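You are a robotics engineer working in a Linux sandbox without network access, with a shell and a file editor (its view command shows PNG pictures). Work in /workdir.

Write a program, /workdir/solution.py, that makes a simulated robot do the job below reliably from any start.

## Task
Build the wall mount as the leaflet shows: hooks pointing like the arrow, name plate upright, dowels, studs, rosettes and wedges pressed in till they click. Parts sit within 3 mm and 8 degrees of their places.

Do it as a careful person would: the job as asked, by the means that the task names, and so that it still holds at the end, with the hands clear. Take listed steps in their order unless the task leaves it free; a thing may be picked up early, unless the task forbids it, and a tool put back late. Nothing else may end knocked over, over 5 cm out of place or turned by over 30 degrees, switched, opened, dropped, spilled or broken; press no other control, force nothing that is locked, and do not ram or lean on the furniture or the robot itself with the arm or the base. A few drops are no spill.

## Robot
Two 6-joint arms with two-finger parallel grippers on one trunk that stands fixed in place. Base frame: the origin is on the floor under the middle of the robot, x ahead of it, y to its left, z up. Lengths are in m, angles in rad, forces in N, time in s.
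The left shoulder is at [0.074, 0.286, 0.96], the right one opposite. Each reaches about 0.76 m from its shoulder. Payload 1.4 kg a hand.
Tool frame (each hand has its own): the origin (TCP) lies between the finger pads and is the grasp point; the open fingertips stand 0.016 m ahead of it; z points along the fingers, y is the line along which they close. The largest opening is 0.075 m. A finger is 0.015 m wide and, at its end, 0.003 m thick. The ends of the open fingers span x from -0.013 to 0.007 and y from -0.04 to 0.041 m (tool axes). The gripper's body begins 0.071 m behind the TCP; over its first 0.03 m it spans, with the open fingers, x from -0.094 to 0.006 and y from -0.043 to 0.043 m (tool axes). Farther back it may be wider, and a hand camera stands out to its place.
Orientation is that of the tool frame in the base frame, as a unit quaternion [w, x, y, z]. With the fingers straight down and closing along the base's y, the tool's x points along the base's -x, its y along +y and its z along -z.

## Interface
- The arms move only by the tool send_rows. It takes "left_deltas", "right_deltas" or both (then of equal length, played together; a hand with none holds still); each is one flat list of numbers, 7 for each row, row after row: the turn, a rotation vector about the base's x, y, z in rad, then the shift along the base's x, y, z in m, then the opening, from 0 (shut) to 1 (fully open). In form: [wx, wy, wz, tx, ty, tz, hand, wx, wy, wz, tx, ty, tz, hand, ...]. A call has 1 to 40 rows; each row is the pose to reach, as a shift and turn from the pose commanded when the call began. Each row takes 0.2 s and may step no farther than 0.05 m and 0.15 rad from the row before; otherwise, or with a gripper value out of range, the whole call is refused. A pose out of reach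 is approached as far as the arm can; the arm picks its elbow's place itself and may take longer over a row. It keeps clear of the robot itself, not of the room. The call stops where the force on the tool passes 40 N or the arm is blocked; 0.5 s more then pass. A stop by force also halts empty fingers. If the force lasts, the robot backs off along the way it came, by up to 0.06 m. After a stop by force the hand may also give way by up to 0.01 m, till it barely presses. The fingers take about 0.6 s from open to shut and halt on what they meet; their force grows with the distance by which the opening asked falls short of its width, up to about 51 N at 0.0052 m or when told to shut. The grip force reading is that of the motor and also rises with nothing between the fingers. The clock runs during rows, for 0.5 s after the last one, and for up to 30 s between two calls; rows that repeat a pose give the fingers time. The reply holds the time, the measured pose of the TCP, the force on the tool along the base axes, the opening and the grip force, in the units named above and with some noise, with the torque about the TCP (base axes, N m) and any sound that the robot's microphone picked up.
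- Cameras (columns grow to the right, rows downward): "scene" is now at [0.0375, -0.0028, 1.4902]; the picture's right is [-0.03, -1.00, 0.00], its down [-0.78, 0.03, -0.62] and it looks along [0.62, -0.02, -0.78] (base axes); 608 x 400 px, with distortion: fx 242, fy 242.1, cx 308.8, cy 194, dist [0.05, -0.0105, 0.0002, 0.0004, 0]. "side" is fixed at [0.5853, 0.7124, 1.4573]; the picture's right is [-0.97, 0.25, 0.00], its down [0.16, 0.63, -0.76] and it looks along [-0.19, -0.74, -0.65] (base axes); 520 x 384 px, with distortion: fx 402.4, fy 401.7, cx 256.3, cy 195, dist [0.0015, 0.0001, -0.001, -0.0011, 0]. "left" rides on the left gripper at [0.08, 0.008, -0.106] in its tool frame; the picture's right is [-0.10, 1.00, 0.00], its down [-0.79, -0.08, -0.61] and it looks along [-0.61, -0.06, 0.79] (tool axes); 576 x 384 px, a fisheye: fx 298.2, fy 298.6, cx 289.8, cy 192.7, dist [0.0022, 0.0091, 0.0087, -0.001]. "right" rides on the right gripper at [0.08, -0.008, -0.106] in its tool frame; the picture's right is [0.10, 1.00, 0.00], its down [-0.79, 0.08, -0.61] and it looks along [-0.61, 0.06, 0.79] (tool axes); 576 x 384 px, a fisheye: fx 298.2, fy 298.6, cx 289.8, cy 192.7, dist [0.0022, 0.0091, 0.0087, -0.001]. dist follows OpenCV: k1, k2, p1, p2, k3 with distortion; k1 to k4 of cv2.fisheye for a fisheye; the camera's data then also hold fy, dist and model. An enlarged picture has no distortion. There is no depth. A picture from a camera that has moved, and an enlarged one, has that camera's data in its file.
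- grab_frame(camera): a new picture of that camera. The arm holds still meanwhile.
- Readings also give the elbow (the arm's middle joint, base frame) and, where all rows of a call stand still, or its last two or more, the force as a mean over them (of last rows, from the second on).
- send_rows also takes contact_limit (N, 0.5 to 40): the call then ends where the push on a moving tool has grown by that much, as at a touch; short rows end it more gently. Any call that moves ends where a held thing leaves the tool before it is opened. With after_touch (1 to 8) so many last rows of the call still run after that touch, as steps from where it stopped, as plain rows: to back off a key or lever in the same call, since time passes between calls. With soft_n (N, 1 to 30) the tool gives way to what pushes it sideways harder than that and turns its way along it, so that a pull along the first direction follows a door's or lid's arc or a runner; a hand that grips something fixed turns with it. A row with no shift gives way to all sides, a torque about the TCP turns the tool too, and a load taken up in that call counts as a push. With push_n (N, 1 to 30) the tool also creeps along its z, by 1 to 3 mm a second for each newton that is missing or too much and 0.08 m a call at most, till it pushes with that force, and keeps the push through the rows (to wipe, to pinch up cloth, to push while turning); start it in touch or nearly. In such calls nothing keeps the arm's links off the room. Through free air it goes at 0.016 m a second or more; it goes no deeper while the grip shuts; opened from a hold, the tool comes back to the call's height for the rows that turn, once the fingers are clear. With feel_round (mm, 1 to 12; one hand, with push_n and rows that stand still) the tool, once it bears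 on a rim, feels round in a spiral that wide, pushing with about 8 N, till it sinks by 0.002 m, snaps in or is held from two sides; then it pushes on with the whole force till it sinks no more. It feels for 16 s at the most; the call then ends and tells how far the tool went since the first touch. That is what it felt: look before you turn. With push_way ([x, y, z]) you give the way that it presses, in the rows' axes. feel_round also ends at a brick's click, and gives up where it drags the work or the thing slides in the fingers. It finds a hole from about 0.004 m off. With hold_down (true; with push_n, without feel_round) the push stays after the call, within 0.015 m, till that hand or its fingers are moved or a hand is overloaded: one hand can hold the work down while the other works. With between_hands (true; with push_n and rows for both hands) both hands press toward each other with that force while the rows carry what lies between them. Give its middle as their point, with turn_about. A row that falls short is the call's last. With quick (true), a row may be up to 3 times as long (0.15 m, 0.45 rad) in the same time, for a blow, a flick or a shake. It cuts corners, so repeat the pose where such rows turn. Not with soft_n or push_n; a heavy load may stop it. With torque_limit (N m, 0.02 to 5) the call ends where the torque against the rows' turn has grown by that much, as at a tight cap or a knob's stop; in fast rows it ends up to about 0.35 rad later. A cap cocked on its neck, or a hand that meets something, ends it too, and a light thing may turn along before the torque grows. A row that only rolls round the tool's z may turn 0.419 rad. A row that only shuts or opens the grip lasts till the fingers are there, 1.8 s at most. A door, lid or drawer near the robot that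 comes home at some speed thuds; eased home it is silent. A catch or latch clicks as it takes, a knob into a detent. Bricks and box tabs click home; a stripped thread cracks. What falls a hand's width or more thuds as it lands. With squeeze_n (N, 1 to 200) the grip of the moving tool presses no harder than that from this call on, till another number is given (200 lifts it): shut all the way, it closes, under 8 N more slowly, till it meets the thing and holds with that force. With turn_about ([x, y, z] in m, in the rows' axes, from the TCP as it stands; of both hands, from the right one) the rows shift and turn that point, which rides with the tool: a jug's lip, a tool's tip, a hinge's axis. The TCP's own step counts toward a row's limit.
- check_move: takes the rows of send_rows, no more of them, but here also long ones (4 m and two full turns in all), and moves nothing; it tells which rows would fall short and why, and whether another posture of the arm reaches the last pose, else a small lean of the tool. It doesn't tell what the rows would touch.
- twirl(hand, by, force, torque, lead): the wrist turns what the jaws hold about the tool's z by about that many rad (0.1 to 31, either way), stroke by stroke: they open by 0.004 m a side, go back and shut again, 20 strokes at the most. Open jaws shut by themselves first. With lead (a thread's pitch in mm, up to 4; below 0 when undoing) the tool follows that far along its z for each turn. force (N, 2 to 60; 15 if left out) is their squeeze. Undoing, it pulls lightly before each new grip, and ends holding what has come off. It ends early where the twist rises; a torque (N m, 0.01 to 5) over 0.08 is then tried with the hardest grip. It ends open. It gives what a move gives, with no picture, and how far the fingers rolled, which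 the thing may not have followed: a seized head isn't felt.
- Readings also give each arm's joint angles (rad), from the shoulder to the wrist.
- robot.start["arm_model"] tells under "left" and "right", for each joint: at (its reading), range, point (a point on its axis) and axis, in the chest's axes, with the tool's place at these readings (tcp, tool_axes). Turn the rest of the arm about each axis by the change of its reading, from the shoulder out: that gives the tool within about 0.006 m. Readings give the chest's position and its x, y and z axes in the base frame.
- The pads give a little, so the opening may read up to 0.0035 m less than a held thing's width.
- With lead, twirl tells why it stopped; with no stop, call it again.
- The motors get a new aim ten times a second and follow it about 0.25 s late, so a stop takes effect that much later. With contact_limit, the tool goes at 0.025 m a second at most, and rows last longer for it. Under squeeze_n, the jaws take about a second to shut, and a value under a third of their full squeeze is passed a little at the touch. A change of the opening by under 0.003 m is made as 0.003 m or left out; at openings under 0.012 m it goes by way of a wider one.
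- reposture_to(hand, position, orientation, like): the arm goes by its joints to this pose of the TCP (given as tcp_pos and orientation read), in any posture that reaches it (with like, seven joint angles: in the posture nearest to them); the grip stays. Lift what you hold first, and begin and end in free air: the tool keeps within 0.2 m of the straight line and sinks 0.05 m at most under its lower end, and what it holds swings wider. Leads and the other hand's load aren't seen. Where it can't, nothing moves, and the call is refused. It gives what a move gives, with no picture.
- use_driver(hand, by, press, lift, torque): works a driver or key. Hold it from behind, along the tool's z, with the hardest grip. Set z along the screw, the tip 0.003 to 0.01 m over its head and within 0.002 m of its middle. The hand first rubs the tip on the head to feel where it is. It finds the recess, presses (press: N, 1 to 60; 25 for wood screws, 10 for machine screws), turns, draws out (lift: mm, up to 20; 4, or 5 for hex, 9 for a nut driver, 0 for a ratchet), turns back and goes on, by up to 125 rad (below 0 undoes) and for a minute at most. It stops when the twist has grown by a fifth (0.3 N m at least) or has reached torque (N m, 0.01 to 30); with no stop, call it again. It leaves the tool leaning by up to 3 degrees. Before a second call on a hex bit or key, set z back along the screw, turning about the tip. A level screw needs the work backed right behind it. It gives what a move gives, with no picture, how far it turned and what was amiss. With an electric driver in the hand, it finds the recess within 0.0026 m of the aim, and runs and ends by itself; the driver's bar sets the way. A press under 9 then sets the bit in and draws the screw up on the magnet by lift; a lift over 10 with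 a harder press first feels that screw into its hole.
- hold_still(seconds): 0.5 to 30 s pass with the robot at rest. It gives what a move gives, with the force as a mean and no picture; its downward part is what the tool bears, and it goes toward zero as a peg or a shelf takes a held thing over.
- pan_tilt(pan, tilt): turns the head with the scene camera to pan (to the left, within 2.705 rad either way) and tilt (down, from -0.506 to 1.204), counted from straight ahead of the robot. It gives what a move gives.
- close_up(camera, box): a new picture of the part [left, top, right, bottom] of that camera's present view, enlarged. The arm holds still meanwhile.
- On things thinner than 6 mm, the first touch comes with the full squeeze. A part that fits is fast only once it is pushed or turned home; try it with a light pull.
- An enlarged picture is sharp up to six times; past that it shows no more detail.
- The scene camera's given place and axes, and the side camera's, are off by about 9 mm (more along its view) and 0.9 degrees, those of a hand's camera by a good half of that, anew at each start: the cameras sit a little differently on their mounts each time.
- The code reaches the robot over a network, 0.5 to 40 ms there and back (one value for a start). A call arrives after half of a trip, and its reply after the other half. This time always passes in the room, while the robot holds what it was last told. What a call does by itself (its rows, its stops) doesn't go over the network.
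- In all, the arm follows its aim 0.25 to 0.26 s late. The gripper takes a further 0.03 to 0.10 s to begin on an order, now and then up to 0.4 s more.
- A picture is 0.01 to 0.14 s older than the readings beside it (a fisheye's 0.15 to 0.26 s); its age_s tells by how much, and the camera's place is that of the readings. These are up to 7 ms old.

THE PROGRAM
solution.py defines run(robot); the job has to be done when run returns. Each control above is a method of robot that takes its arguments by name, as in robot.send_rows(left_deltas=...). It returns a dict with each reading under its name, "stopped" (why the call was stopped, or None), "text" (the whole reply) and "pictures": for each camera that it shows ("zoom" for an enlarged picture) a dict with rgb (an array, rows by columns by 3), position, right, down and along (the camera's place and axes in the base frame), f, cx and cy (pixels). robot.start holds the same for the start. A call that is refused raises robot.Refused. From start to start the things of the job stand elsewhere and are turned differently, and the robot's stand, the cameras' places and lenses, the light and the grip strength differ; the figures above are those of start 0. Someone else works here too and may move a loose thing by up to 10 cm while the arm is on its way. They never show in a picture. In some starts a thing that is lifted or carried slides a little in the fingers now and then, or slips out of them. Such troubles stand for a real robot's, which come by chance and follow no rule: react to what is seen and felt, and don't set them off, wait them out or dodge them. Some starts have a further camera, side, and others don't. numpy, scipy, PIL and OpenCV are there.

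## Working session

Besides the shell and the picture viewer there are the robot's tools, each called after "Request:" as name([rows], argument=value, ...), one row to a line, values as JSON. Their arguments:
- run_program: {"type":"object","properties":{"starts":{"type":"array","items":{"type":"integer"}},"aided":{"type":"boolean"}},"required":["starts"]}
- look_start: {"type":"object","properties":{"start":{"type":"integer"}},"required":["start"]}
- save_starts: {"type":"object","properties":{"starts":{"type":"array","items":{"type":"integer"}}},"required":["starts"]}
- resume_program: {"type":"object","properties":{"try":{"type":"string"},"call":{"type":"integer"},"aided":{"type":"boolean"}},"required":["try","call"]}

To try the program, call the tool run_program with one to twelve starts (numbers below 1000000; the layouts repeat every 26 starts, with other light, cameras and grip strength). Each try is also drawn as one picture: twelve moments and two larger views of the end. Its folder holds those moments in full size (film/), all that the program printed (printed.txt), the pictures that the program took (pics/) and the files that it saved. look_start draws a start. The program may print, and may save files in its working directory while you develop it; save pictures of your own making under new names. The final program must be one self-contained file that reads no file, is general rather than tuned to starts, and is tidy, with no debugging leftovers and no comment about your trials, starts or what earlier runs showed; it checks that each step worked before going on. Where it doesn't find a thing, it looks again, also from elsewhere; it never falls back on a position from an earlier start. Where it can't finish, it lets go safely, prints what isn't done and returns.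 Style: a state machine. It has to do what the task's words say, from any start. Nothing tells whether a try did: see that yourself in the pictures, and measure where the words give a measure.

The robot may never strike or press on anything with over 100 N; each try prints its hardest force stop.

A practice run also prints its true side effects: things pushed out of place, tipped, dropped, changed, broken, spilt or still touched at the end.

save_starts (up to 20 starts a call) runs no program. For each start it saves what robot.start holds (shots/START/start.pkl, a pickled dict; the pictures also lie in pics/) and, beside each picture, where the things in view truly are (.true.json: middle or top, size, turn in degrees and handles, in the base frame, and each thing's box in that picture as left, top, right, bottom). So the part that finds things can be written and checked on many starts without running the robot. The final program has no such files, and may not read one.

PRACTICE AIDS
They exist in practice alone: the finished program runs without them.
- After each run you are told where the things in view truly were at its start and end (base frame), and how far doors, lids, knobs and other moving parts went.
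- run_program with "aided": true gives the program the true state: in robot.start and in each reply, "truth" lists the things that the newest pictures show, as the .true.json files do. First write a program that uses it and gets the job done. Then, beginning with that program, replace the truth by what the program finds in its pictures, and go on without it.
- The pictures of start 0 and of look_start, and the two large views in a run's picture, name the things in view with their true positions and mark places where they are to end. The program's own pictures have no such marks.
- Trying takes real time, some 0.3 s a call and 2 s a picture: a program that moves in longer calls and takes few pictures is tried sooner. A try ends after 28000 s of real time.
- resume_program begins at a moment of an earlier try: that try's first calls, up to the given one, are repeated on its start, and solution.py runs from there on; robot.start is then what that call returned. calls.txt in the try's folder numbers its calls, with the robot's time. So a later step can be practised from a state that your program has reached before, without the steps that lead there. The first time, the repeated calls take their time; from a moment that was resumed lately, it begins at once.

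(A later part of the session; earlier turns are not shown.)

```bash
cd /workdir; A=1 ./lg 012_start11 '/== PLAN/{n++} n>=1&&n<=4' | head -150
```

```text
== PLAN None 77 s, cpu 14, 436 MB
route dowel 1.225 [(np.int64(1), [79.0, -75.0, 6.0], 1.0)]
plan right 1.225 width 12.0 ('+30/-30', 7.0, array([  95.8, -361.2,    0. ])) ('+30/-0', 7.0, array([ 79., -75.,   6.])) grip [-4.634  0.    33.026]
== APPROACH dowel 77 s, cpu 15, 436 MB
  #45 t75 right 11  at [  81.2 -350.5  107.8] F [-1.3, -0.3, 0.8] gap 25.7/0
refit dowel [0.1 -0.0 0.0 | -0.0 0.1 0.0] 97 0.415 at [  95.9 -361.2    0. ]
  #47 t78 right 8 {'contact_limit': 20} at [  80.8 -352.4   57.6] F [-0.6, 0.1, -0.1] gap 25.7/0
refit dowel [-0.2 0.1 0.2 | 0.2 0.3 -0.0] 191 0.414 at [  95.7 -361.1    0.2]
== GRASP dowel 84 s, cpu 15, 436 MB
  #49 t81 right 10 {'contact_limit': 15} at [  93.5 -358.1   33.1] F [-2.2, 0.0, 0.8] gap 25.7/0
miss [1.5 2.1 -0.6 | -0.2 -0.6 0.4]
  #51 t84 right 10 {'contact_limit': 15} at [  91.5 -360.3   33.4] F [-1.7, 1.0, 0.4] gap 25.7/0
miss [-0.9 -0.5 -0.0 | 0.1 -0.2 0.2]
  #53 t85 right 2  at [  91.5 -360.1   33.2] F [0.0, 0.2, 0.9] gap 10.6/55
held [-0.4 0.2 -0.3 | 0.0 0.0 -0.0] 0.635 at [  95.7 -361.8    0.5] axis [ 0.5 -0.4]
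== CARRY dowel 92 s, cpu 15, 436 MB
  #56 t90 right 19  at [ 73.5 -75.2  66.6] F [1.9, 0.2, 0.0] gap 10.6/55
== ALIGN dowel 97 s, cpu 15, 436 MB
held [0.0 -0.0 -0.1 | 0.1 0.2 -0.1] 0.618 at [ 79.2 -76.1  34.1] axis [-0.1  0.3]
miss [0.2 -1.1 12.6 | -0.3 -0.1 -0.1]
  #59 t93 right 11 {'contact_limit': 15} at [ 73.2 -74.5  52.5] F [-1.5, 0.3, 0.6] gap 10.6/55
held [-0.0 -0.1 -0.0 | -0.1 -0.1 0.0] 0.454 at [ 78.6 -75.2  19.9] axis [-0.1  0.2]
miss [-0.4 -0.2 -1.6 | -0.2 -0.1 -0.2]
== ENTER dowel 104 s, cpu 16, 436 MB
  #61 t95 right 9 {'contact_limit': 14} at [ 73.4 -74.3  48.1] F [-0.8, 0.1, 1.5] gap 10.6/55
  slid? [-0.0 -0.0 -0.1 | 0.0 -0.0 0.0] 0.353 36 [-3.1 -0.2 1.8 | 0.1 10.3 -0.0] 0.412 44
held [1.8 -0.2 -3.2 | -0.0 10.3 0.0] 0.412 at [ 75.9 -75.5  17.9] axis [10.   0.2]
  #63 t97 right 4  at [ 70.6 -74.2  56.4] F [1.3, 0.1, 0.2] gap 10.6/55
BLOCKED
== ALIGN dowel 112 s, cpu 16, 436 MB
  slid? [-0.2 0.1 -0.3 | 0.0 0.2 0.0] 0.417 57 [3.3 0.3 -1.5 | 0.1 -7.4 -0.1] 0.533 58
held [-1.5 0.3 3.3 | -0.1 -7.4 0.1] 0.533 at [ 82.4 -75.7  23.9] axis [-7.2 -0.5]
miss [3.4 -0.7 2.4 | 0.5 -7.2 -0.2]
  #66 t100 right 12 {'contact_limit': 15} at [ 71.7 -73.6  54.9] F [2.1, 0.7, 0.9] gap 10.6/55
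  slid? [-0.0 -0.1 -0.1 | -0.0 -0.0 -0.0] 0.432 57 [0.5 -0.2 0.1 | -0.0 -4.6 -0.0] 0.485 58
held [-0.5 -0.2 0.2 | 0.0 -4.6 -0.0] 0.485 at [ 78.9 -73.2  22.8] axis [-4.6  0. ]
miss [-0.1 1.8 1.3 | -0.0 -4.6 0.0]
  #68 t103 right 11 {'contact_limit': 15} at [ 74.2 -75.5  53.1] F [-0.9, -0.9, 0.6] gap 10.6/55
held [-0.1 0.1 -0.0 | -0.0 -0.0 0.0] 0.473 at [ 78.6 -75.2  20.2] axis [ 0.1 -0.2]
miss [-0.4 -0.2 -1.3 | 0.2 0.1 -0.1]
== ENTER dowel 125 s, cpu 16, 436 MB
  #70 t108 right 19 {'contact_limit': 14} at [ 74.9 -75.3  47.3] F [1.4, 0.8, 3.4] gap 10.6/55
  slid? [0.0 0.0 0.0 | -0.0 0.0 0.0] 0.322 34 [-4.4 -0.2 3.4 | 0.0 14.2 0.1] 0.341 44
held [-0.0 0.0 -0.0 | 0.0 0.0 -0.0] 0.322 at [ 79.5 -75.3  14.8] axis [-0.  -0.4]
== PUSH dowel 136 s, cpu 17, 436 MB
  #72 t111 right 16  at [ 74.6 -74.9  38.5] F [-0.3, 0.3, -1.1] gap 10.6/56 heard: snap
  slid? [0.0 0.0 0.0 | -0.0 0.0 -0.0] 0.303 23 [4.3 0.0 0.7 | 0.0 -10.5 0.0] 0.307 24
held [-0.0 0.0 -0.0 | 0.0 0.0 -0.0] 0.303 at [ 79.5 -75.3   5.5] axis [-0.2  0.1]
== RELEASE dowel 144 s, cpu 17, 436 MB
  #74 t114 right 7  at [ 62.1 -75.2  60. ] F [1.6, 1.1, -1.1] gap 26.4/0
== CHECK dowel 145 s, cpu 17, 436 MB
refit dowel [-0.1 0.1 0.1 | 0.5 0.1 0.0] 65 0.577 at [ 79.4 -75.2   5.7]
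placed dowel [0.4 -0.2 -0.3 | 0.3 -0.1 0.0] home True clicked True
== SURVEY dowel 146 s, cpu 17, 436 MB
  #76 t120 right 26  at [-339.9 -417.9  279.4] F [1.0, -0.6, 0.3] gap 26.4/0
== PLAN None 153 s, cpu 19, 436 MB
route dowel 1.429 [(np.int64(1), [79.0, 75.0, 6.0], 1.0)]
plan right 1.429 width 12.0 ('+40/-15', 7.0, array([-160.2, -231.2,    0. ])) ('+40/30', 7.0, array([79., 75.,  6.])) grip [-5.354  0.    34.825]
== APPROACH dowel 154 s, cpu 20, 436 MB
  #82 t126 right 15  at [-181.3 -224.6  103.3] F [1.2, -0.1, -0.1] gap 26.4/0
refit dowel [0.1 0.4 0.0 | 0.1 0.0 -0.0] 95 0.621 at [-160.2 -230.8    0.1]
  #84 t129 right 8 {'contact_limit': 20} at [-182.3 -224.9   54. ] F [-0.2, -0.4, 1.2] gap 26.4/0
refit dowel [-0.3 0.0 0.2 | -0.0 0.1 0.0] 188 0.636 at [-160.4 -230.8    0.2]
== GRASP dowel 161 s, cpu 20, 436 MB
  #86 t132 right 10 {'contact_limit': 15} at [-166.2 -228.5   34. ] F [0.3, 0.8, 0.3] gap 26.4/0
miss [-1.1 1.2 -1.7 | 0.1 0.3 -0.4]
  #88 t135 right 10 {'contact_limit': 15} at [-166.1 -229.8   35.6] F [-0.7, -0.1, 0.9] gap 26.4/0
miss [-0.7 -0.2 0.3 | 0.0 -0.1 -0.1]
  #90 t136 right 2  at [-165.4 -229.5   35.6] F [-1.0, -0.1, 0.2] gap 10.8/55
held [-0.1 0.3 -0.1 | -0.1 0.0 0.1] 0.626 at [-159.6 -230.6    0.5] axis [ 0.2 -0.3]
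== CARRY dowel 170 s, cpu 21, 436 MB
  #93 t141 right 22  at [74.7 71.  68.1] F [0.4, 0.2, 0.1] gap 10.8/54
== ALIGN dowel 176 s, cpu 21, 436 MB
held [0.0 -0.0 0.0 | 0.0 -0.0 -0.0] 0.689 at [79.6 73.  32.2] axis [-0.2 -0.2]
miss [0.6 -2.0 10.7 | 0.2 -0.2 -0.1]
  #96 t144 right 11 {'contact_limit': 15} at [74.6 72.4 56.4] F [0.4, 0.4, -0.1] gap 10.8/54
held [-0.0 -0.2 -0.0 | 0.0 -0.0 -0.0] 0.574 at [79.5 74.5 20.6] axis [ 0.2 -0.1]
miss [0.5 -0.5 -0.9 | 0.1 0.2 0.1]
== ENTER dowel 185 s, cpu 21, 436 MB
  #98 t147 right 9 {'contact_limit': 14} at [74.2 72.4 50.4] F [-3.8, -1.7, 3.7] gap 10.8/55
held [-0.0 -0.1 -0.0 | 0.1 -0.0 -0.0] 0.54 at [78.8 74.6 15.5] axis [ 0.3 -0. ]
== PUSH dowel 190 s, cpu 21, 436 MB
  #100 t151 right 16  at [73.6 73.2 41.5] F [-2.1, -1.7, -1.1] gap 10.6/55 heard: snap
  slid? [-0.0 0.1 0.0 | -0.0 -0.0 0.0] 0.24 29 [-3.9 -2.4 2.0 | -6.1 10.3 0.1] 0.439 28
held [2.2 -0.1 -4.5 | 0.0 12.0 -0.0] 0.439 at [75.1 72.6  7.8] axis [10.5  5.8]
== RELEASE dowel 198 s, cpu 21, 436 MB
  #102 t153 right 7  at [59.2 64.1 58.3] F [1.4, 0.2, 0.3] gap 25.7/0
== CHECK dowel 200 s, cpu 21, 436 MB
refit dowel [0.1 -0.1 -1.0 | -0.5 -0.6 0.2] 61 0.568 at [75.2 72.5  6.8]
== SURVEY dowel 201 s, cpu 22, 436 MB
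  #104 t160 right 29  at [-339.3 -417.9  280.5] F [0.7, -0.5, 0.6] gap 25.7/0
confirm dowel [78.169 74.37  23.427] 0.35
== PLAN None 209 s, cpu 23, 436 MB
route dowel 5.499 [(np.int64(1), [79.0, 75.0, 6.0], 1.0)]
route dowel 1.431 [(np.int64(0), [79.0, 75.0, 6.0], 1.0)]
plan left 1.431 width 12.0 ('+38/-14', 7.0, array([75.2, 72.5,  6.8])) ('+45/-0', 7.0, array([79., 75.,  6.])) grip [-6.364  0.    34.314]
== APPROACH dowel 210 s, cpu 25, 436 MB
  #110 t169 left 27  at [ 60.7  83.7 112.2] F [-2.5, 0.6, -0.2] gap 26.4/0
refit dowel [-0.4 2.0 -0.8 | 4.0 0.6 -0.0] 62 0.249 at [74.8 74.5  6. ]
confirm hook [-122.739  191.873   35.019] None
confirm rosette [-128.994   57.872   12.002] None
confirm batten [-19.987 245.036   7.123] None
confirm rosette [-180.147  117.133   12.002] None
confirm stud [-149.772  235.081   15.002] None
confirm hook [-160.529  295.665   35.034] None
confirm hook [-28.792 338.249  35.071] None
confirm plate [-177.95   -52.133    4.796] None
confirm hook [ 65.135 380.072  35.006] None
confirm batten [ -20.093 -245.078    7.164] None
confirm dowel [ 103.924 -277.399   17.008] None
confirm stud [-108.699 -335.539   15.002] None
confirm dowel [-198.069 -335.037   17.005] None
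confirm wedge [ -74.959 -378.24    18.   ] None
confirm wedge [  -4.846 -378.306   18.   ] None
confirm wedge [-144.99  -378.282   18.   ] None
confirm wedge [  64.97  -378.176   18.   ] None
== SURVEY dowel 217 s, cpu 25, 436 MB
  #112 t176 left 27  at [-344.   528.2  277.6] F [0.2, -0.1, -0.1] gap 26.4/0
== PLAN None 225 s, cpu 27, 436 MB
route dowel 1.436 [(np.int64(1), [79.0, 75.0, 6.0], 1.0)]
plan right 1.436 width 12.0 ('+40/-75', 7.0, array([-198.1, -335. ,    0. ])) ('+40/30', 7.0, array([79., 75.,  6.])) grip [-5.354 -0.    34.825]
== APPROACH dowel 226 s, cpu 28, 436 MB
  #118 t182 right 16  at [-202.6 -312.3  104.7] F [-0.8, 0.2, 0.0] gap 25.7/0
refit dowel [0.1 0.1 -0.0 | 0.6 0.0 0.0] 96 0.372 at [-197.9 -334.9   -0. ]
  #120 t186 right 8 {'contact_limit': 20} at [-203.7 -313.8   54.5] F [-0.4, 0.2, 0.5] gap 25.7/0
refit dowel [0.1 -0.0 -0.0 | 0.2 0.1 0.0] 191 0.363 at [-197.8 -334.9   -0. ]
== GRASP dowel 233 s, cpu 29, 436 MB
  #122 t188 right 10 {'contact_limit': 15} at [-199.2 -329.6   33.4] F [1.0, -0.9, -0.5] gap 25.7/0
miss [0.2 1.1 -1.8 | -0.1 0.3 0.0]
  #124 t191 right 10 {'contact_limit': 15} at [-199.2 -330.9   36. ] F [-1.0, 1.5, 0.1] gap 25.7/0
miss [0.0 0.1 0.9 | -0.1 0.2 0.1]
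  #126 t192 right 2  at [-199.3 -330.8   35.5] F [-0.8, -0.2, 1.6] gap 10.6/55
held [-0.5 0.1 -0.2 | 0.1 -0.2 -0.1] 0.578 at [-197.6 -335.1    0.1] axis [ 0.4 -0.5]
== CARRY dowel 241 s, cpu 29, 436 MB
  #129 t198 right 23  at [76.2 67.1 66.9] F [0.3, -2.1, -0.7] gap 10.6/55
== ALIGN dowel 248 s, cpu 29, 436 MB
held [-0.0 0.0 -0.0 | 0.0 -0.1 -0.0] 0.646 at [82.5 64.9 30.8] axis [-0.4  1. ]
miss [3.5 -10.1 9.3 | -1.0 -0.4 -0.7]
  #132 t201 right 11 {'contact_limit': 15} at [78.1 68.8 57.6] F [-1.3, -2.7, 0.4] gap 10.6/55
  slid? [0.1 -0.2 0.0 | -0.1 -0.1 0.0] 0.373 66 [1.3 0.6 -0.1 | 0.5 -1.1 0.0] 0.401 66
held [-0.0 -0.2 -0.0 | 0.1 -0.0 -0.1] 0.373 at [85.5 65.7 22.1] axis [-1.3  1.6]
miss [6.5 -9.3 0.6 | -1.6 -1.3 -1.0]
  #134 t204 right 12 {'contact_limit': 15} at [77.9 70.5 57.6] F [-0.8, -2.2, 0.8] gap 10.6/55
  slid? [0.0 -0.0 0.0 | 0.0 0.0 0.0] 0.311 66 [-5.4 -3.4 -5.7 | -6.7 12.0 -0.4] 0.318 53
held [-0.0 -0.0 -0.0 | -0.0 -0.0 0.0] 0.311 at [85.7 66.3 22.2] axis [-1.1  1.6]
miss [6.7 -8.7 0.7 | -1.5 -1.1 -1.1]
  #136 t208 right 12 {'contact_limit': 15} at [77.3 71.1 57.9] F [2.5, -3.3, 1.8] gap 10.6/55
  slid? [0.0 0.0 0.1 | 0.0 0.0 0.0] 0.286 66 [-4.7 -2.6 1.9 | -6.2 11.1 -0.4] 0.345 66
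held [2.9 -0.1 -4.9 | 0.0 12.7 -0.0] 0.345 at [80.6 64.1 25. ] axis [9.8 7.6]
release at [79. 75.  6.] +52/-0 True
```

```bash
cd /workdir && A=1 W=170 ./lg 012_start15 '/^plan/{n++} n>=5&&n<=9' | grep -v -E "^(==|route|confirm)" | head -150
```

```text
plan left 1.007 width 40.0 ('+5/-0', 7.0, array([-20.2, 245. ,   0.2])) ('+5/-0', 7.0, array([ 0., 75., 19.])) grip [-12.603   0.     19.757]
  #180 t275 left 18  at [-34.3 242.8  93.8] F [-1.8, 0.1, -0.5] gap 54.3/0
refit batten [0.3 0.2 -0.1 | 0.3 -0.0 -0.0] 225 0.707 at [-19.9 245.2   0.1]
  #182 t278 left 8 {'contact_limit': 20} at [-34.4 243.   42.8] F [0.3, -0.5, 0.6] gap 54.3/0
refit batten [0.2 -0.2 -0.3 | -0.2 -0.1 0.1] 389 0.635 at [-19.8 245.1  -0.3]
  #184 t281 left 10 {'contact_limit': 15} at [-33.  242.2  20.3] F [0.2, -0.4, 0.6] gap 54.3/0
miss [0.4 -2.0 1.1 | -0.0 0.7 -0.1]
  #186 t284 left 10 {'contact_limit': 15} at [-33.1 243.9  18.3] F [-0.7, -1.2, 0.1] gap 54.3/0
miss [-0.5 -1.5 -0.8 | -0.1 0.3 -0.1]
  #188 t287 left 10 {'contact_limit': 15} at [-32.4 246.   19.2] F [-1.2, 0.0, 1.3] gap 54.3/0
miss [0.1 -0.1 -0.2 | -0.1 0.3 -0.2]
  #190 t288 left 2  at [-32.2 245.8  19. ] F [0.4, -0.3, 1.4] gap 39.0/57
held [0.1 -0.0 0.1 | -0.1 0.1 -0.2] 0.653 at [-19.6 245.   -0.5] axis [-0.2  0.1]
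  #192 t292 left 15  at [-13.6  75.1  73.2] F [0.1, -0.2, 0.0] gap 39.0/57
held [-0.0 -0.0 -0.1 | -0.0 0.2 -0.0] 0.745 at [-0.9 75.8 54.1] axis [0. 0.]
miss [-0.9 0.8 11.6 | -0.0 0.0 -0.3]
  #194 t295 left 11 {'contact_limit': 15} at [-14.1  74.6  59.6] F [-0.7, 0.7, -0.2] gap 39.0/56
held [-0.0 0.0 -0.0 | -0.0 0.0 0.0] 0.749 at [-1.6 75.1 40.1] axis [ 0.2 -0. ]
miss [-1.6 0.1 -2.4 | 0.0 0.2 -0.0]
  #196 t298 left 12 {'contact_limit': 15} at [-13.3  74.3  61.4] F [1.4, 0.0, -1.5] gap 39.0/56
held [0.0 0.0 0.0 | -0.0 0.0 0.0] 0.761 at [-0.9 74.6 41.9] axis [ 0.2 -0.1]
miss [-0.9 -0.4 -0.6 | 0.1 0.2 0.0]
  #198 t300 left 9 {'contact_limit': 14} at [-12.7  74.4  53.5] F [-4.0, 1.9, 0.4] gap 39.0/57
held [0.0 -0.0 -0.0 | 0.1 0.0 -0.0] 0.741 at [-0.7 75.2 34.2] axis [ 0.2 -0.1]
  #200 t303 left 12  at [-12.9  74.9  38.4] F [3.0, -2.4, 0.7] gap 39.0/57
held [-0.0 -0.0 -0.0 | 0.1 -0.0 -0.0] 0.734 at [ 0.3 75.6 19.1] axis [-0.   0.2]
  #202 t306 left 7  at [-14.5  74.8  58.5] F [-0.4, -0.5, -1.4] gap 54.1/0
refit batten [-0.2 0.1 0.0 | 0.1 0.1 -0.0] 216 0.789 at [ 0.1 75.7 19.1]
placed batten [0.1 0.7 0.1 | -0.1 0.1 -0.0] home True clicked False
  #204 t311 left 25  at [-287.6  472.5  278. ] F [0.9, 0.8, 0.6] gap 54.1/0
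plan right 1.0 width 40.0 ('+0/0', 7.0, array([ -20.1, -245. ,    0.1])) ('+0/-0', 7.0, array([  0., -75.,  19.])) grip [-17.5   0.   19.5]
  #210 t317 right 18  at [ -38.  -246.4   92.5] F [-1.4, 0.3, 0.0] gap 54.3/0
refit batten [0.4 0.1 -0.4 | -0.4 -0.2 -0.1] 258 0.715 at [ -19.7 -244.9   -0.3]
  #212 t321 right 8 {'contact_limit': 20} at [ -37.2 -246.6   40.1] F [0.3, 0.4, 0.3] gap 54.3/0
refit batten [0.1 0.0 -0.4 | 0.1 -0.1 -0.1] 435 0.723 at [ -19.6 -244.9   -0.6]
  #214 t324 right 10 {'contact_limit': 15} at [ -37.3 -245.3   16.9] F [-0.3, -0.6, 0.7] gap 54.3/0
miss [0.5 -0.8 -1.1 | 0.5 0.4 0.0]
  #216 t326 right 10 {'contact_limit': 15} at [ -37.7 -244.5   16.4] F [1.7, 0.4, -1.1] gap 54.3/0
miss [-0.0 -0.2 -1.8 | 0.2 0.2 0.0]
  #218 t329 right 10 {'contact_limit': 15} at [ -37.1 -244.4   19.6] F [-1.8, 0.2, 0.2] gap 54.3/0
miss [0.5 0.2 1.8 | 0.2 0.0 0.1]
  #220 t331 right 2  at [ -36.7 -245.5   19.5] F [-0.2, 0.0, 0.5] gap 39.0/57
held [0.1 0.2 -0.0 | -0.1 -0.0 0.1] 0.694 at [ -19.4 -244.5   -0.7] axis [-0.3 -0.1]
  #222 t335 right 15  at [-18.7 -74.5  74.1] F [0.2, 0.4, 1.4] gap 39.0/57
held [0.2 -0.1 -0.2 | 0.1 0.3 -0.1] 0.576 at [ -1.7 -73.9  53.4] axis [0.1 0.3]
miss [-1.7 1.1 10.9 | -0.3 0.1 -0.3]
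  #224 t338 right 11 {'contact_limit': 15} at [-18.3 -74.5  61.7] F [-2.1, -0.5, -1.1] gap 39.0/57
held [0.0 0.0 0.0 | 0.1 -0.1 0.1] 0.601 at [ -1.3 -74.4  40.9] axis [0.  0.4]
miss [-1.3 0.6 -1.6 | -0.4 -0.0 -0.4]
  #226 t341 right 11 {'contact_limit': 15} at [-16.7 -75.7  62.8] F [-0.6, -0.8, -0.5] gap 39.0/57
held [0.0 -0.0 0.0 | 0.2 -0.0 0.0] 0.595 at [  0.  -75.3  41.9] axis [-0.1  0.6]
miss [0.0 -0.3 -0.6 | -0.6 -0.1 -0.0]
  #228 t343 right 9 {'contact_limit': 14} at [-17.  -75.4  54.9] F [0.1, 0.6, -1.0] gap 39.0/57
held [0.0 -0.0 0.0 | 0.1 -0.1 0.0] 0.603 at [ -0.1 -75.5  34.1] axis [-0.1  0.6]
  #230 t346 right 11  at [-17.3 -74.3  39.7] F [-1.7, -1.0, -0.2] gap 39.0/57
held [-0.1 -0.0 -0.1 | 0.1 -0.1 0.0] 0.581 at [  0.6 -75.3  19.1] axis [-0.2  0.2]
  #232 t348 right 7  at [-18.3 -74.   57.8] F [-0.3, -1.1, -0.7] gap 54.1/0
refit batten [-0.4 -0.2 0.2 | -0.1 0.5 0.1] 250 0.632 at [  0.2 -75.6  19.3]
placed batten [0.2 -0.6 0.3 | -0.3 0.3 0.0] home True clicked False
  #234 t354 right 25  at [-287.3 -459.4  280.5] F [0.4, 0.4, 1.3] gap 54.1/0
plan right 1.412 width 32.0 ('+10/6', 4.5, array([-156.1,   47.3,    0.2])) ('+10/90', 7.0, array([ 0.,  0., 19.])) grip [ 0.    -6.724 20.418]
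  #240 t362 right 27  at [-166.7   48.3   88.9] F [0.0, -1.1, 0.1] gap 41.1/0
refit plate [-0.0 -0.4 0.1 | 0.2 0.4 0.0] 238 0.709 at [-156.1   46.9    0.3]
  #242 t366 right 7 {'contact_limit': 20} at [-164.9   47.3   40.6] F [-1.7, 1.0, 0.6] gap 41.1/0
refit plate [0.2 -0.0 -0.2 | -0.1 -0.2 0.0] 476 0.646 at [-155.9   46.9    0.1]
  #244 t368 right 9 {'contact_limit': 15} at [-161.5   48.1   23.8] F [-0.4, -0.4, -0.4] gap 41.1/0
miss [1.7 0.1 0.4 | 0.2 -0.1 -0.0]
  #246 t371 right 10 {'contact_limit': 15} at [-162.6   48.    23.2] F [-1.0, -0.2, 0.0] gap 41.1/0
miss [1.2 -0.5 -0.0 | 0.2 -0.1 -0.0]
  #248 t372 right 2  at [-162.    47.9   23. ] F [-1.0, -0.9, 0.1] gap 30.7/57
held [-0.4 -0.1 -0.1 | 0.3 -0.4 0.1] 0.624 at [-155.6   46.7    0.1] axis [0.3 0.2]
  #251 t377 right 22  at [-0.7 -6.5 53.3] F [-1.8, -1.4, 0.0] gap 30.7/56
held [-0.1 0.1 0.2 | 0.1 0.0 -0.0] 0.589 at [-2.  -2.8 30.6] axis [0.1 0.3]
miss [-2.0 -2.8 9.1 | -0.3 0.1 0.2]
  #254 t380 right 11 {'contact_limit': 15} at [-0.2 -4.6 41.2] F [-0.7, -0.6, 0.3] gap 30.7/57
held [0.1 -0.0 0.1 | -0.0 0.2 -0.1] 0.673 at [-0.4  0.  19.4] axis [-0.   0.3]
miss [-0.4 0.0 -2.1 | -0.3 -0.0 0.3]
  #256 t382 right 7  at [-0.1 -5.5 40.2] F [1.9, 1.5, 2.6] gap 30.7/57
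held [-0.0 0.0 -0.0 | -0.0 0.1 -0.0] 0.66 at [-0.2  0.1 19.1] axis [-0.2 -0. ]
  #258 t384 right 6  at [-0.7 -7.5 53.1] F [-0.1, -0.1, -0.2] gap 45.8/0
refit plate [-0.1 0.0 -0.2 | -0.4 0.8 -0.1] 222 0.696 at [-0.3  0.2 18.8]
placed plate [-0.3 0.2 -0.2 | -0.4 0.5 0.1] home True clicked False
  #260 t391 right 28  at [-284.3 -461.5  281.7] F [-0.2, -0.5, 1.5] gap 45.8/0
plan left 1.906 width 14.0 ('+20/45', 7.0, array([-189.1,  169. ,    0. ])) ('+20/-0', 7.0, array([ 0., 31., 10.])) grip [-0.986  0.    37.943]
  #266 t397 left 17  at [-194.   162.2  108.9] F [-0.7, -1.3, 1.6] gap 28.1/0
refit stud [0.2 0.1 -0.0 | -0.1 -0.0 0.0] 88 0.619 at [-188.9  169.1   -0. ]
  #268 t400 left 7 {'contact_limit': 20} at [-193.9  165.1   58.8] F [-0.6, -0.4, 0.6] gap 28.1/0
refit stud [-0.0 -0.0 -0.0 | -0.2 0.3 -0.0] 181 0.58 at [-188.9  169.1   -0.1]
  #270 t403 left 10 {'contact_limit': 15} at [-190.3  169.6   38.1] F [0.5, -0.4, 0.9] gap 28.1/0
miss [-1.7 1.3 -0.5 | 0.3 -0.2 0.1]
  #272 t406 left 10 {'contact_limit': 15} at [-188.1  168.5   37.7] F [-1.4, -0.7, 0.4] gap 28.1/0
miss [0.8 -0.0 -0.4 | 0.0 -0.3 0.1]
  #274 t407 left 2  at [-187.9  167.3   37.8] F [0.3, 0.5, 0.1] gap 12.5/56
  slid? [-0.0 0.3 0.3 | 0.2 0.2 -0.0] 0.344 69 [3.3 2.9 -1.7 | 2.3 -1.9 0.0] 0.521 59
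held [-3.6 -0.2 3.1 | -0.3 -3.0 0.1] 0.521 at [-184.7  170.7   -1.8] axis [-1.6 -1.4]
  #277 t412 left 17  at [-3.6 32.7 82.4] F [-0.2, -0.3, -0.6] gap 12.5/57
held [-0.1 0.2 -0.0 | -0.4 -0.1 0.1] 0.533 at [ 0.6 34.9 42.9] axis [-0.5 -1.1]
refit plate [-0.0 0.2 -0.0 | 0.0 -0.0 -0.4] 218 0.678 at [-0.3  0.4 18.8]
miss [0.7 3.7 12.4 | 1.1 -0.5 0.2]
  #280 t415 left 11 {'contact_limit': 15} at [-5.2 31.2 67.4] F [0.4, -0.9, 0.4] gap 12.5/58
held [0.0 0.1 0.0 | -0.2 0.0 0.1] 0.563 at [-2.7 31.5 27. ] axis [ 0.2 -0.7]
refit plate [-0.0 0.0 -0.0 | 0.0 -0.0 -0.1] 198 0.624 at [-0.3  0.4 18.8]
miss [-2.7 0.3 -3.5 | 0.7 0.2 -0.3]
  #282 t418 left 12 {'contact_limit': 15} at [-2.4 30.8 72. ] F [0.2, -0.2, 0.2] gap 12.5/57
held [0.0 -0.1 0.0 | -0.1 0.0 0.0] 0.616 at [ 0.5 30.5 32.4] axis [-0.  -0.2]
refit plate [0.0 0.0 -0.0 | 0.0 -0.0 -0.0] 216 0.654 at [-0.3  0.4 18.8]
miss [0.6 -0.7 1.9 | 0.2 -0.0 -0.1]
  #284 t420 left 9 {'contact_limit': 14} at [-2.7 30.9 64.6] F [-1.4, 0.4, 4.7] gap 12.5/57
held [-0.0 0.0 -0.0 | -0.0 0.0 0.0] 0.703 at [ 0.5 30.6 25.7] axis [ 0.1 -0.2]
  #286 t424 left 18  at [-2.7 30.7 62.1] F [-2.1, 1.8, 17.1] gap 12.5/57
  #287 t426 left 14  at [-2.3 30.6 62.5] F [-1.1, -0.2, 15.6] gap 12.5/57 stops so far: 1, the hardest at 42 N stopped in row 8 (left hand): the force on the tool passed 
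  #288 t428 left 4  at [-0.8 31.1 55.4] F [0.0, 0.6, 2.2] gap 12.5/57 stops so far: 2, the hardest at 42 N stopped in row 4 (left hand): the force on the tool passed its 
  #289 t432 left 16  at [-0.6 32.1 54.8] F [0.0, 0.7, 6.8] gap 12.5/57 stops so far: 3, the hardest at 42 N stopped in row 10 (left hand): the force on the tool passed it
  #290 t433 left 3  at [-1.5 31.2 53.9] F [-0.2, -0.8, 12.0] gap 12.5/57 stops so far: 3, the hardest at 42 N
held [-0.4 -0.0 -0.3 | -0.0 0.2 -0.0] 0.496 at [ 4.1 31.7 16.3] axis [-0.7  0.7]
  #292 t436 left 7  at [-13.1  35.5  67.4] F [2.0, -1.3, -1.0] gap 28.3/0 stops so far: 3, the hardest at 42 N
refit stud [-0.3 -0.2 1.7 | 0.3 1.5 -0.0] 72 0.457 at [ 3.8 31.5 18.1]
  #294 t442 left 26  at [-288.4  472.1  280.4] F [0.0, 0.5, -1.0] gap 28.3/0 stops so far: 3, the hardest at 42 N
plan left 1.903 width 14.0 ('+19/30', 7.0, array([ 3.8, 31.5, 18.1])) ('+20/-0', 7.0, array([ 0., 31., 10.])) grip [-0.986  0.    37.943]
  #300 t450 left 26  at [ -4.4  25.1 127.8] F [-1.8, 1.0, -0.1] gap 28.3/0 stops so far: 3, the hardest at 42 N
refit stud [-1.2 0.4 -0.1 | 0.3 0.5 -0.0] 72 0.419 at [ 2.6 31.9 18. ]
  #302 t453 left 7 {'contact_limit': 20} at [-2.8 27.6 75.2] F [-0.6, 0.0, 0.6] gap 28.3/0 stops so far: 3, the hardest at 42 N
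refit stud [-0.4 0.6 0.0 | 0.7 1.1 -0.0] 145 0.371 at [ 2.2 32.5 18.1]
  #304 t456 left 10 {'contact_limit': 15} at [ 3.3 31.3 55. ] F [-0.2, 0.0, 0.3] gap 28.3/0 stops so far: 3, the hardest at 42 N
miss [0.1 -0.2 -1.3 | -0.2 -0.6 0.0]
  #306 t457 left 2  at [ 2.5 30.5 54.7] F [-1.9, 2.2, 0.0] gap 12.5/58 stops so far: 3, the hardest at 42 N
held [-0.5 -0.2 -0.4 | -0.2 0.4 0.1] 0.48 at [ 2.3 32.2 18.5] axis [ 2.9 -0.3]
  #309 t460 left 13  at [-0.9 32.3 76.2] F [1.3, -0.1, 0.1] gap 12.5/57 stops so far: 3, the hardest at 42 N
  slid? [-0.1 0.5 -0.1 | 0.5 0.1 -0.0] 0.404 69 [0.6 0.4 -1.9 | 0.7 3.3 -0.0] 0.481 69
held [0.2 0.4 2.0 | -0.6 3.3 0.3] 0.481 at [ 1.6 33.7 37.6] axis [ 3.2 -1.2]
release at [ 0. 31. 10.] +24/0 True
  #312 t463 left 10  at [-4.6 31.  82.2] F [0.2, -1.1, -0.7] gap 12.5/57 stops so far: 3, the hardest at 42 N
held [0.1 0.1 -0.0 | -0.4 0.2 0.2] 0.646 at [ 0.7 32.2 43.9] axis [ 0.1 -0.2]
refit plate [-0.9 0.2 -0.0 | 0.0 -0.0 0.4] 222 0.67 at [-1.2  0.6 18.8]
miss [1.2 1.0 13.4 | 0.2 0.1 -0.3]
  #315 t466 left 11 {'contact_limit': 15} at [-6.7 29.4 68.5] F [-0.2, -1.0, 0.0] gap 12.5/57 stops so far: 3, the hardest at 42 N
held [0.1 -0.1 0.0 | -0.0 -0.0 0.0] 0.521 at [-2.6 28.5 30.1] axis [0.1 0.1]
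refit plate [-0.0 -0.0 -0.0 | 0.0 -0.0 0.1] 214 0.604 at [-1.2  0.5 18.8]
miss [-2.0 -2.7 -0.4 | -0.1 0.1 -0.5]
  #317 t469 left 11 {'contact_limit': 15} at [-5.4 31.8 69. ] F [-0.6, 0.4, 1.2] gap 12.5/57 stops so far: 3, the hardest at 42 N
held [0.0 0.0 0.0 | 0.0 -0.0 -0.0] 0.557 at [-1.1 30.6 30.8] axis [0.1 0.2]
refit plate [0.0 0.1 -0.0 | 0.0 -0.0 -0.0] 216 0.616 at [-1.2  0.6 18.8]
miss [-0.6 -0.7 0.3 | -0.2 0.1 0.1]
  #319 t472 left 9 {'contact_limit': 14} at [-5.1 31.7 63.6] F [-0.2, 0.5, 7.3] gap 12.5/57 stops so far: 3, the hardest at 42 N
held [-0.0 0.1 -0.0 | -0.2 -0.0 0.1] 0.582 at [-0.  31.5 26.1] axis [-0.1  0.1]
  #321 t476 left 17  at [-1.2 32.5 53.2] F [1.0, -0.5, 6.2] gap 12.5/57 stops so far: 3, the hardest at 42 N
  #322 t479 left 14  at [-1.3 31.4 53. ] F [-1.2, 1.4, 4.2] gap 12.5/57 stops so far: 3, the hardest at 42 N
  #323 t482 left 14  at [ 0.8 31.9 52.8] F [-1.7, 1.9, 2.5] gap 12.5/56 stops so far: 3, the hardest at 42 N
  slid? [-0.0 -0.1 -0.0 | 0.0 -0.0 -0.0] 0.065 45 [-3.9 0.1 1.2 | 0.0 13.7 -0.4] 0.683 43
held [3.0 0.0 -2.8 | 0.0 13.7 -0.0] 0.683 at [ 2.8 31.9 16.5] axis [12.1  0.1]
```

```bash
cd /workdir; ls; wc -l src/*
```

```text
build.py
crop.py
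ed.py
exp
kin.py
lg
lib.py
mont.py
ortho.py
pics
py
runs
shots
solution.py
src
start0
truth.py
v
    17 src/00_head.py
    65 src/05_dev.py
    69 src/10_poses.py
   182 src/20_shapes.py
   217 src/30_views.py
    79 src/40_tray.py
   101 src/42_parts.py
    52 src/43_relief.py
    93 src/45_gripper.py
   129 src/46_grips.py
   167 src/50_arms.py
   297 src/55_finding.py
   210 src/58_planning.py
   191 src/60_rig.py
    44 src/62_holding.py
    75 src/65_bench.py
   402 src/70_job.py
  2390 total
```

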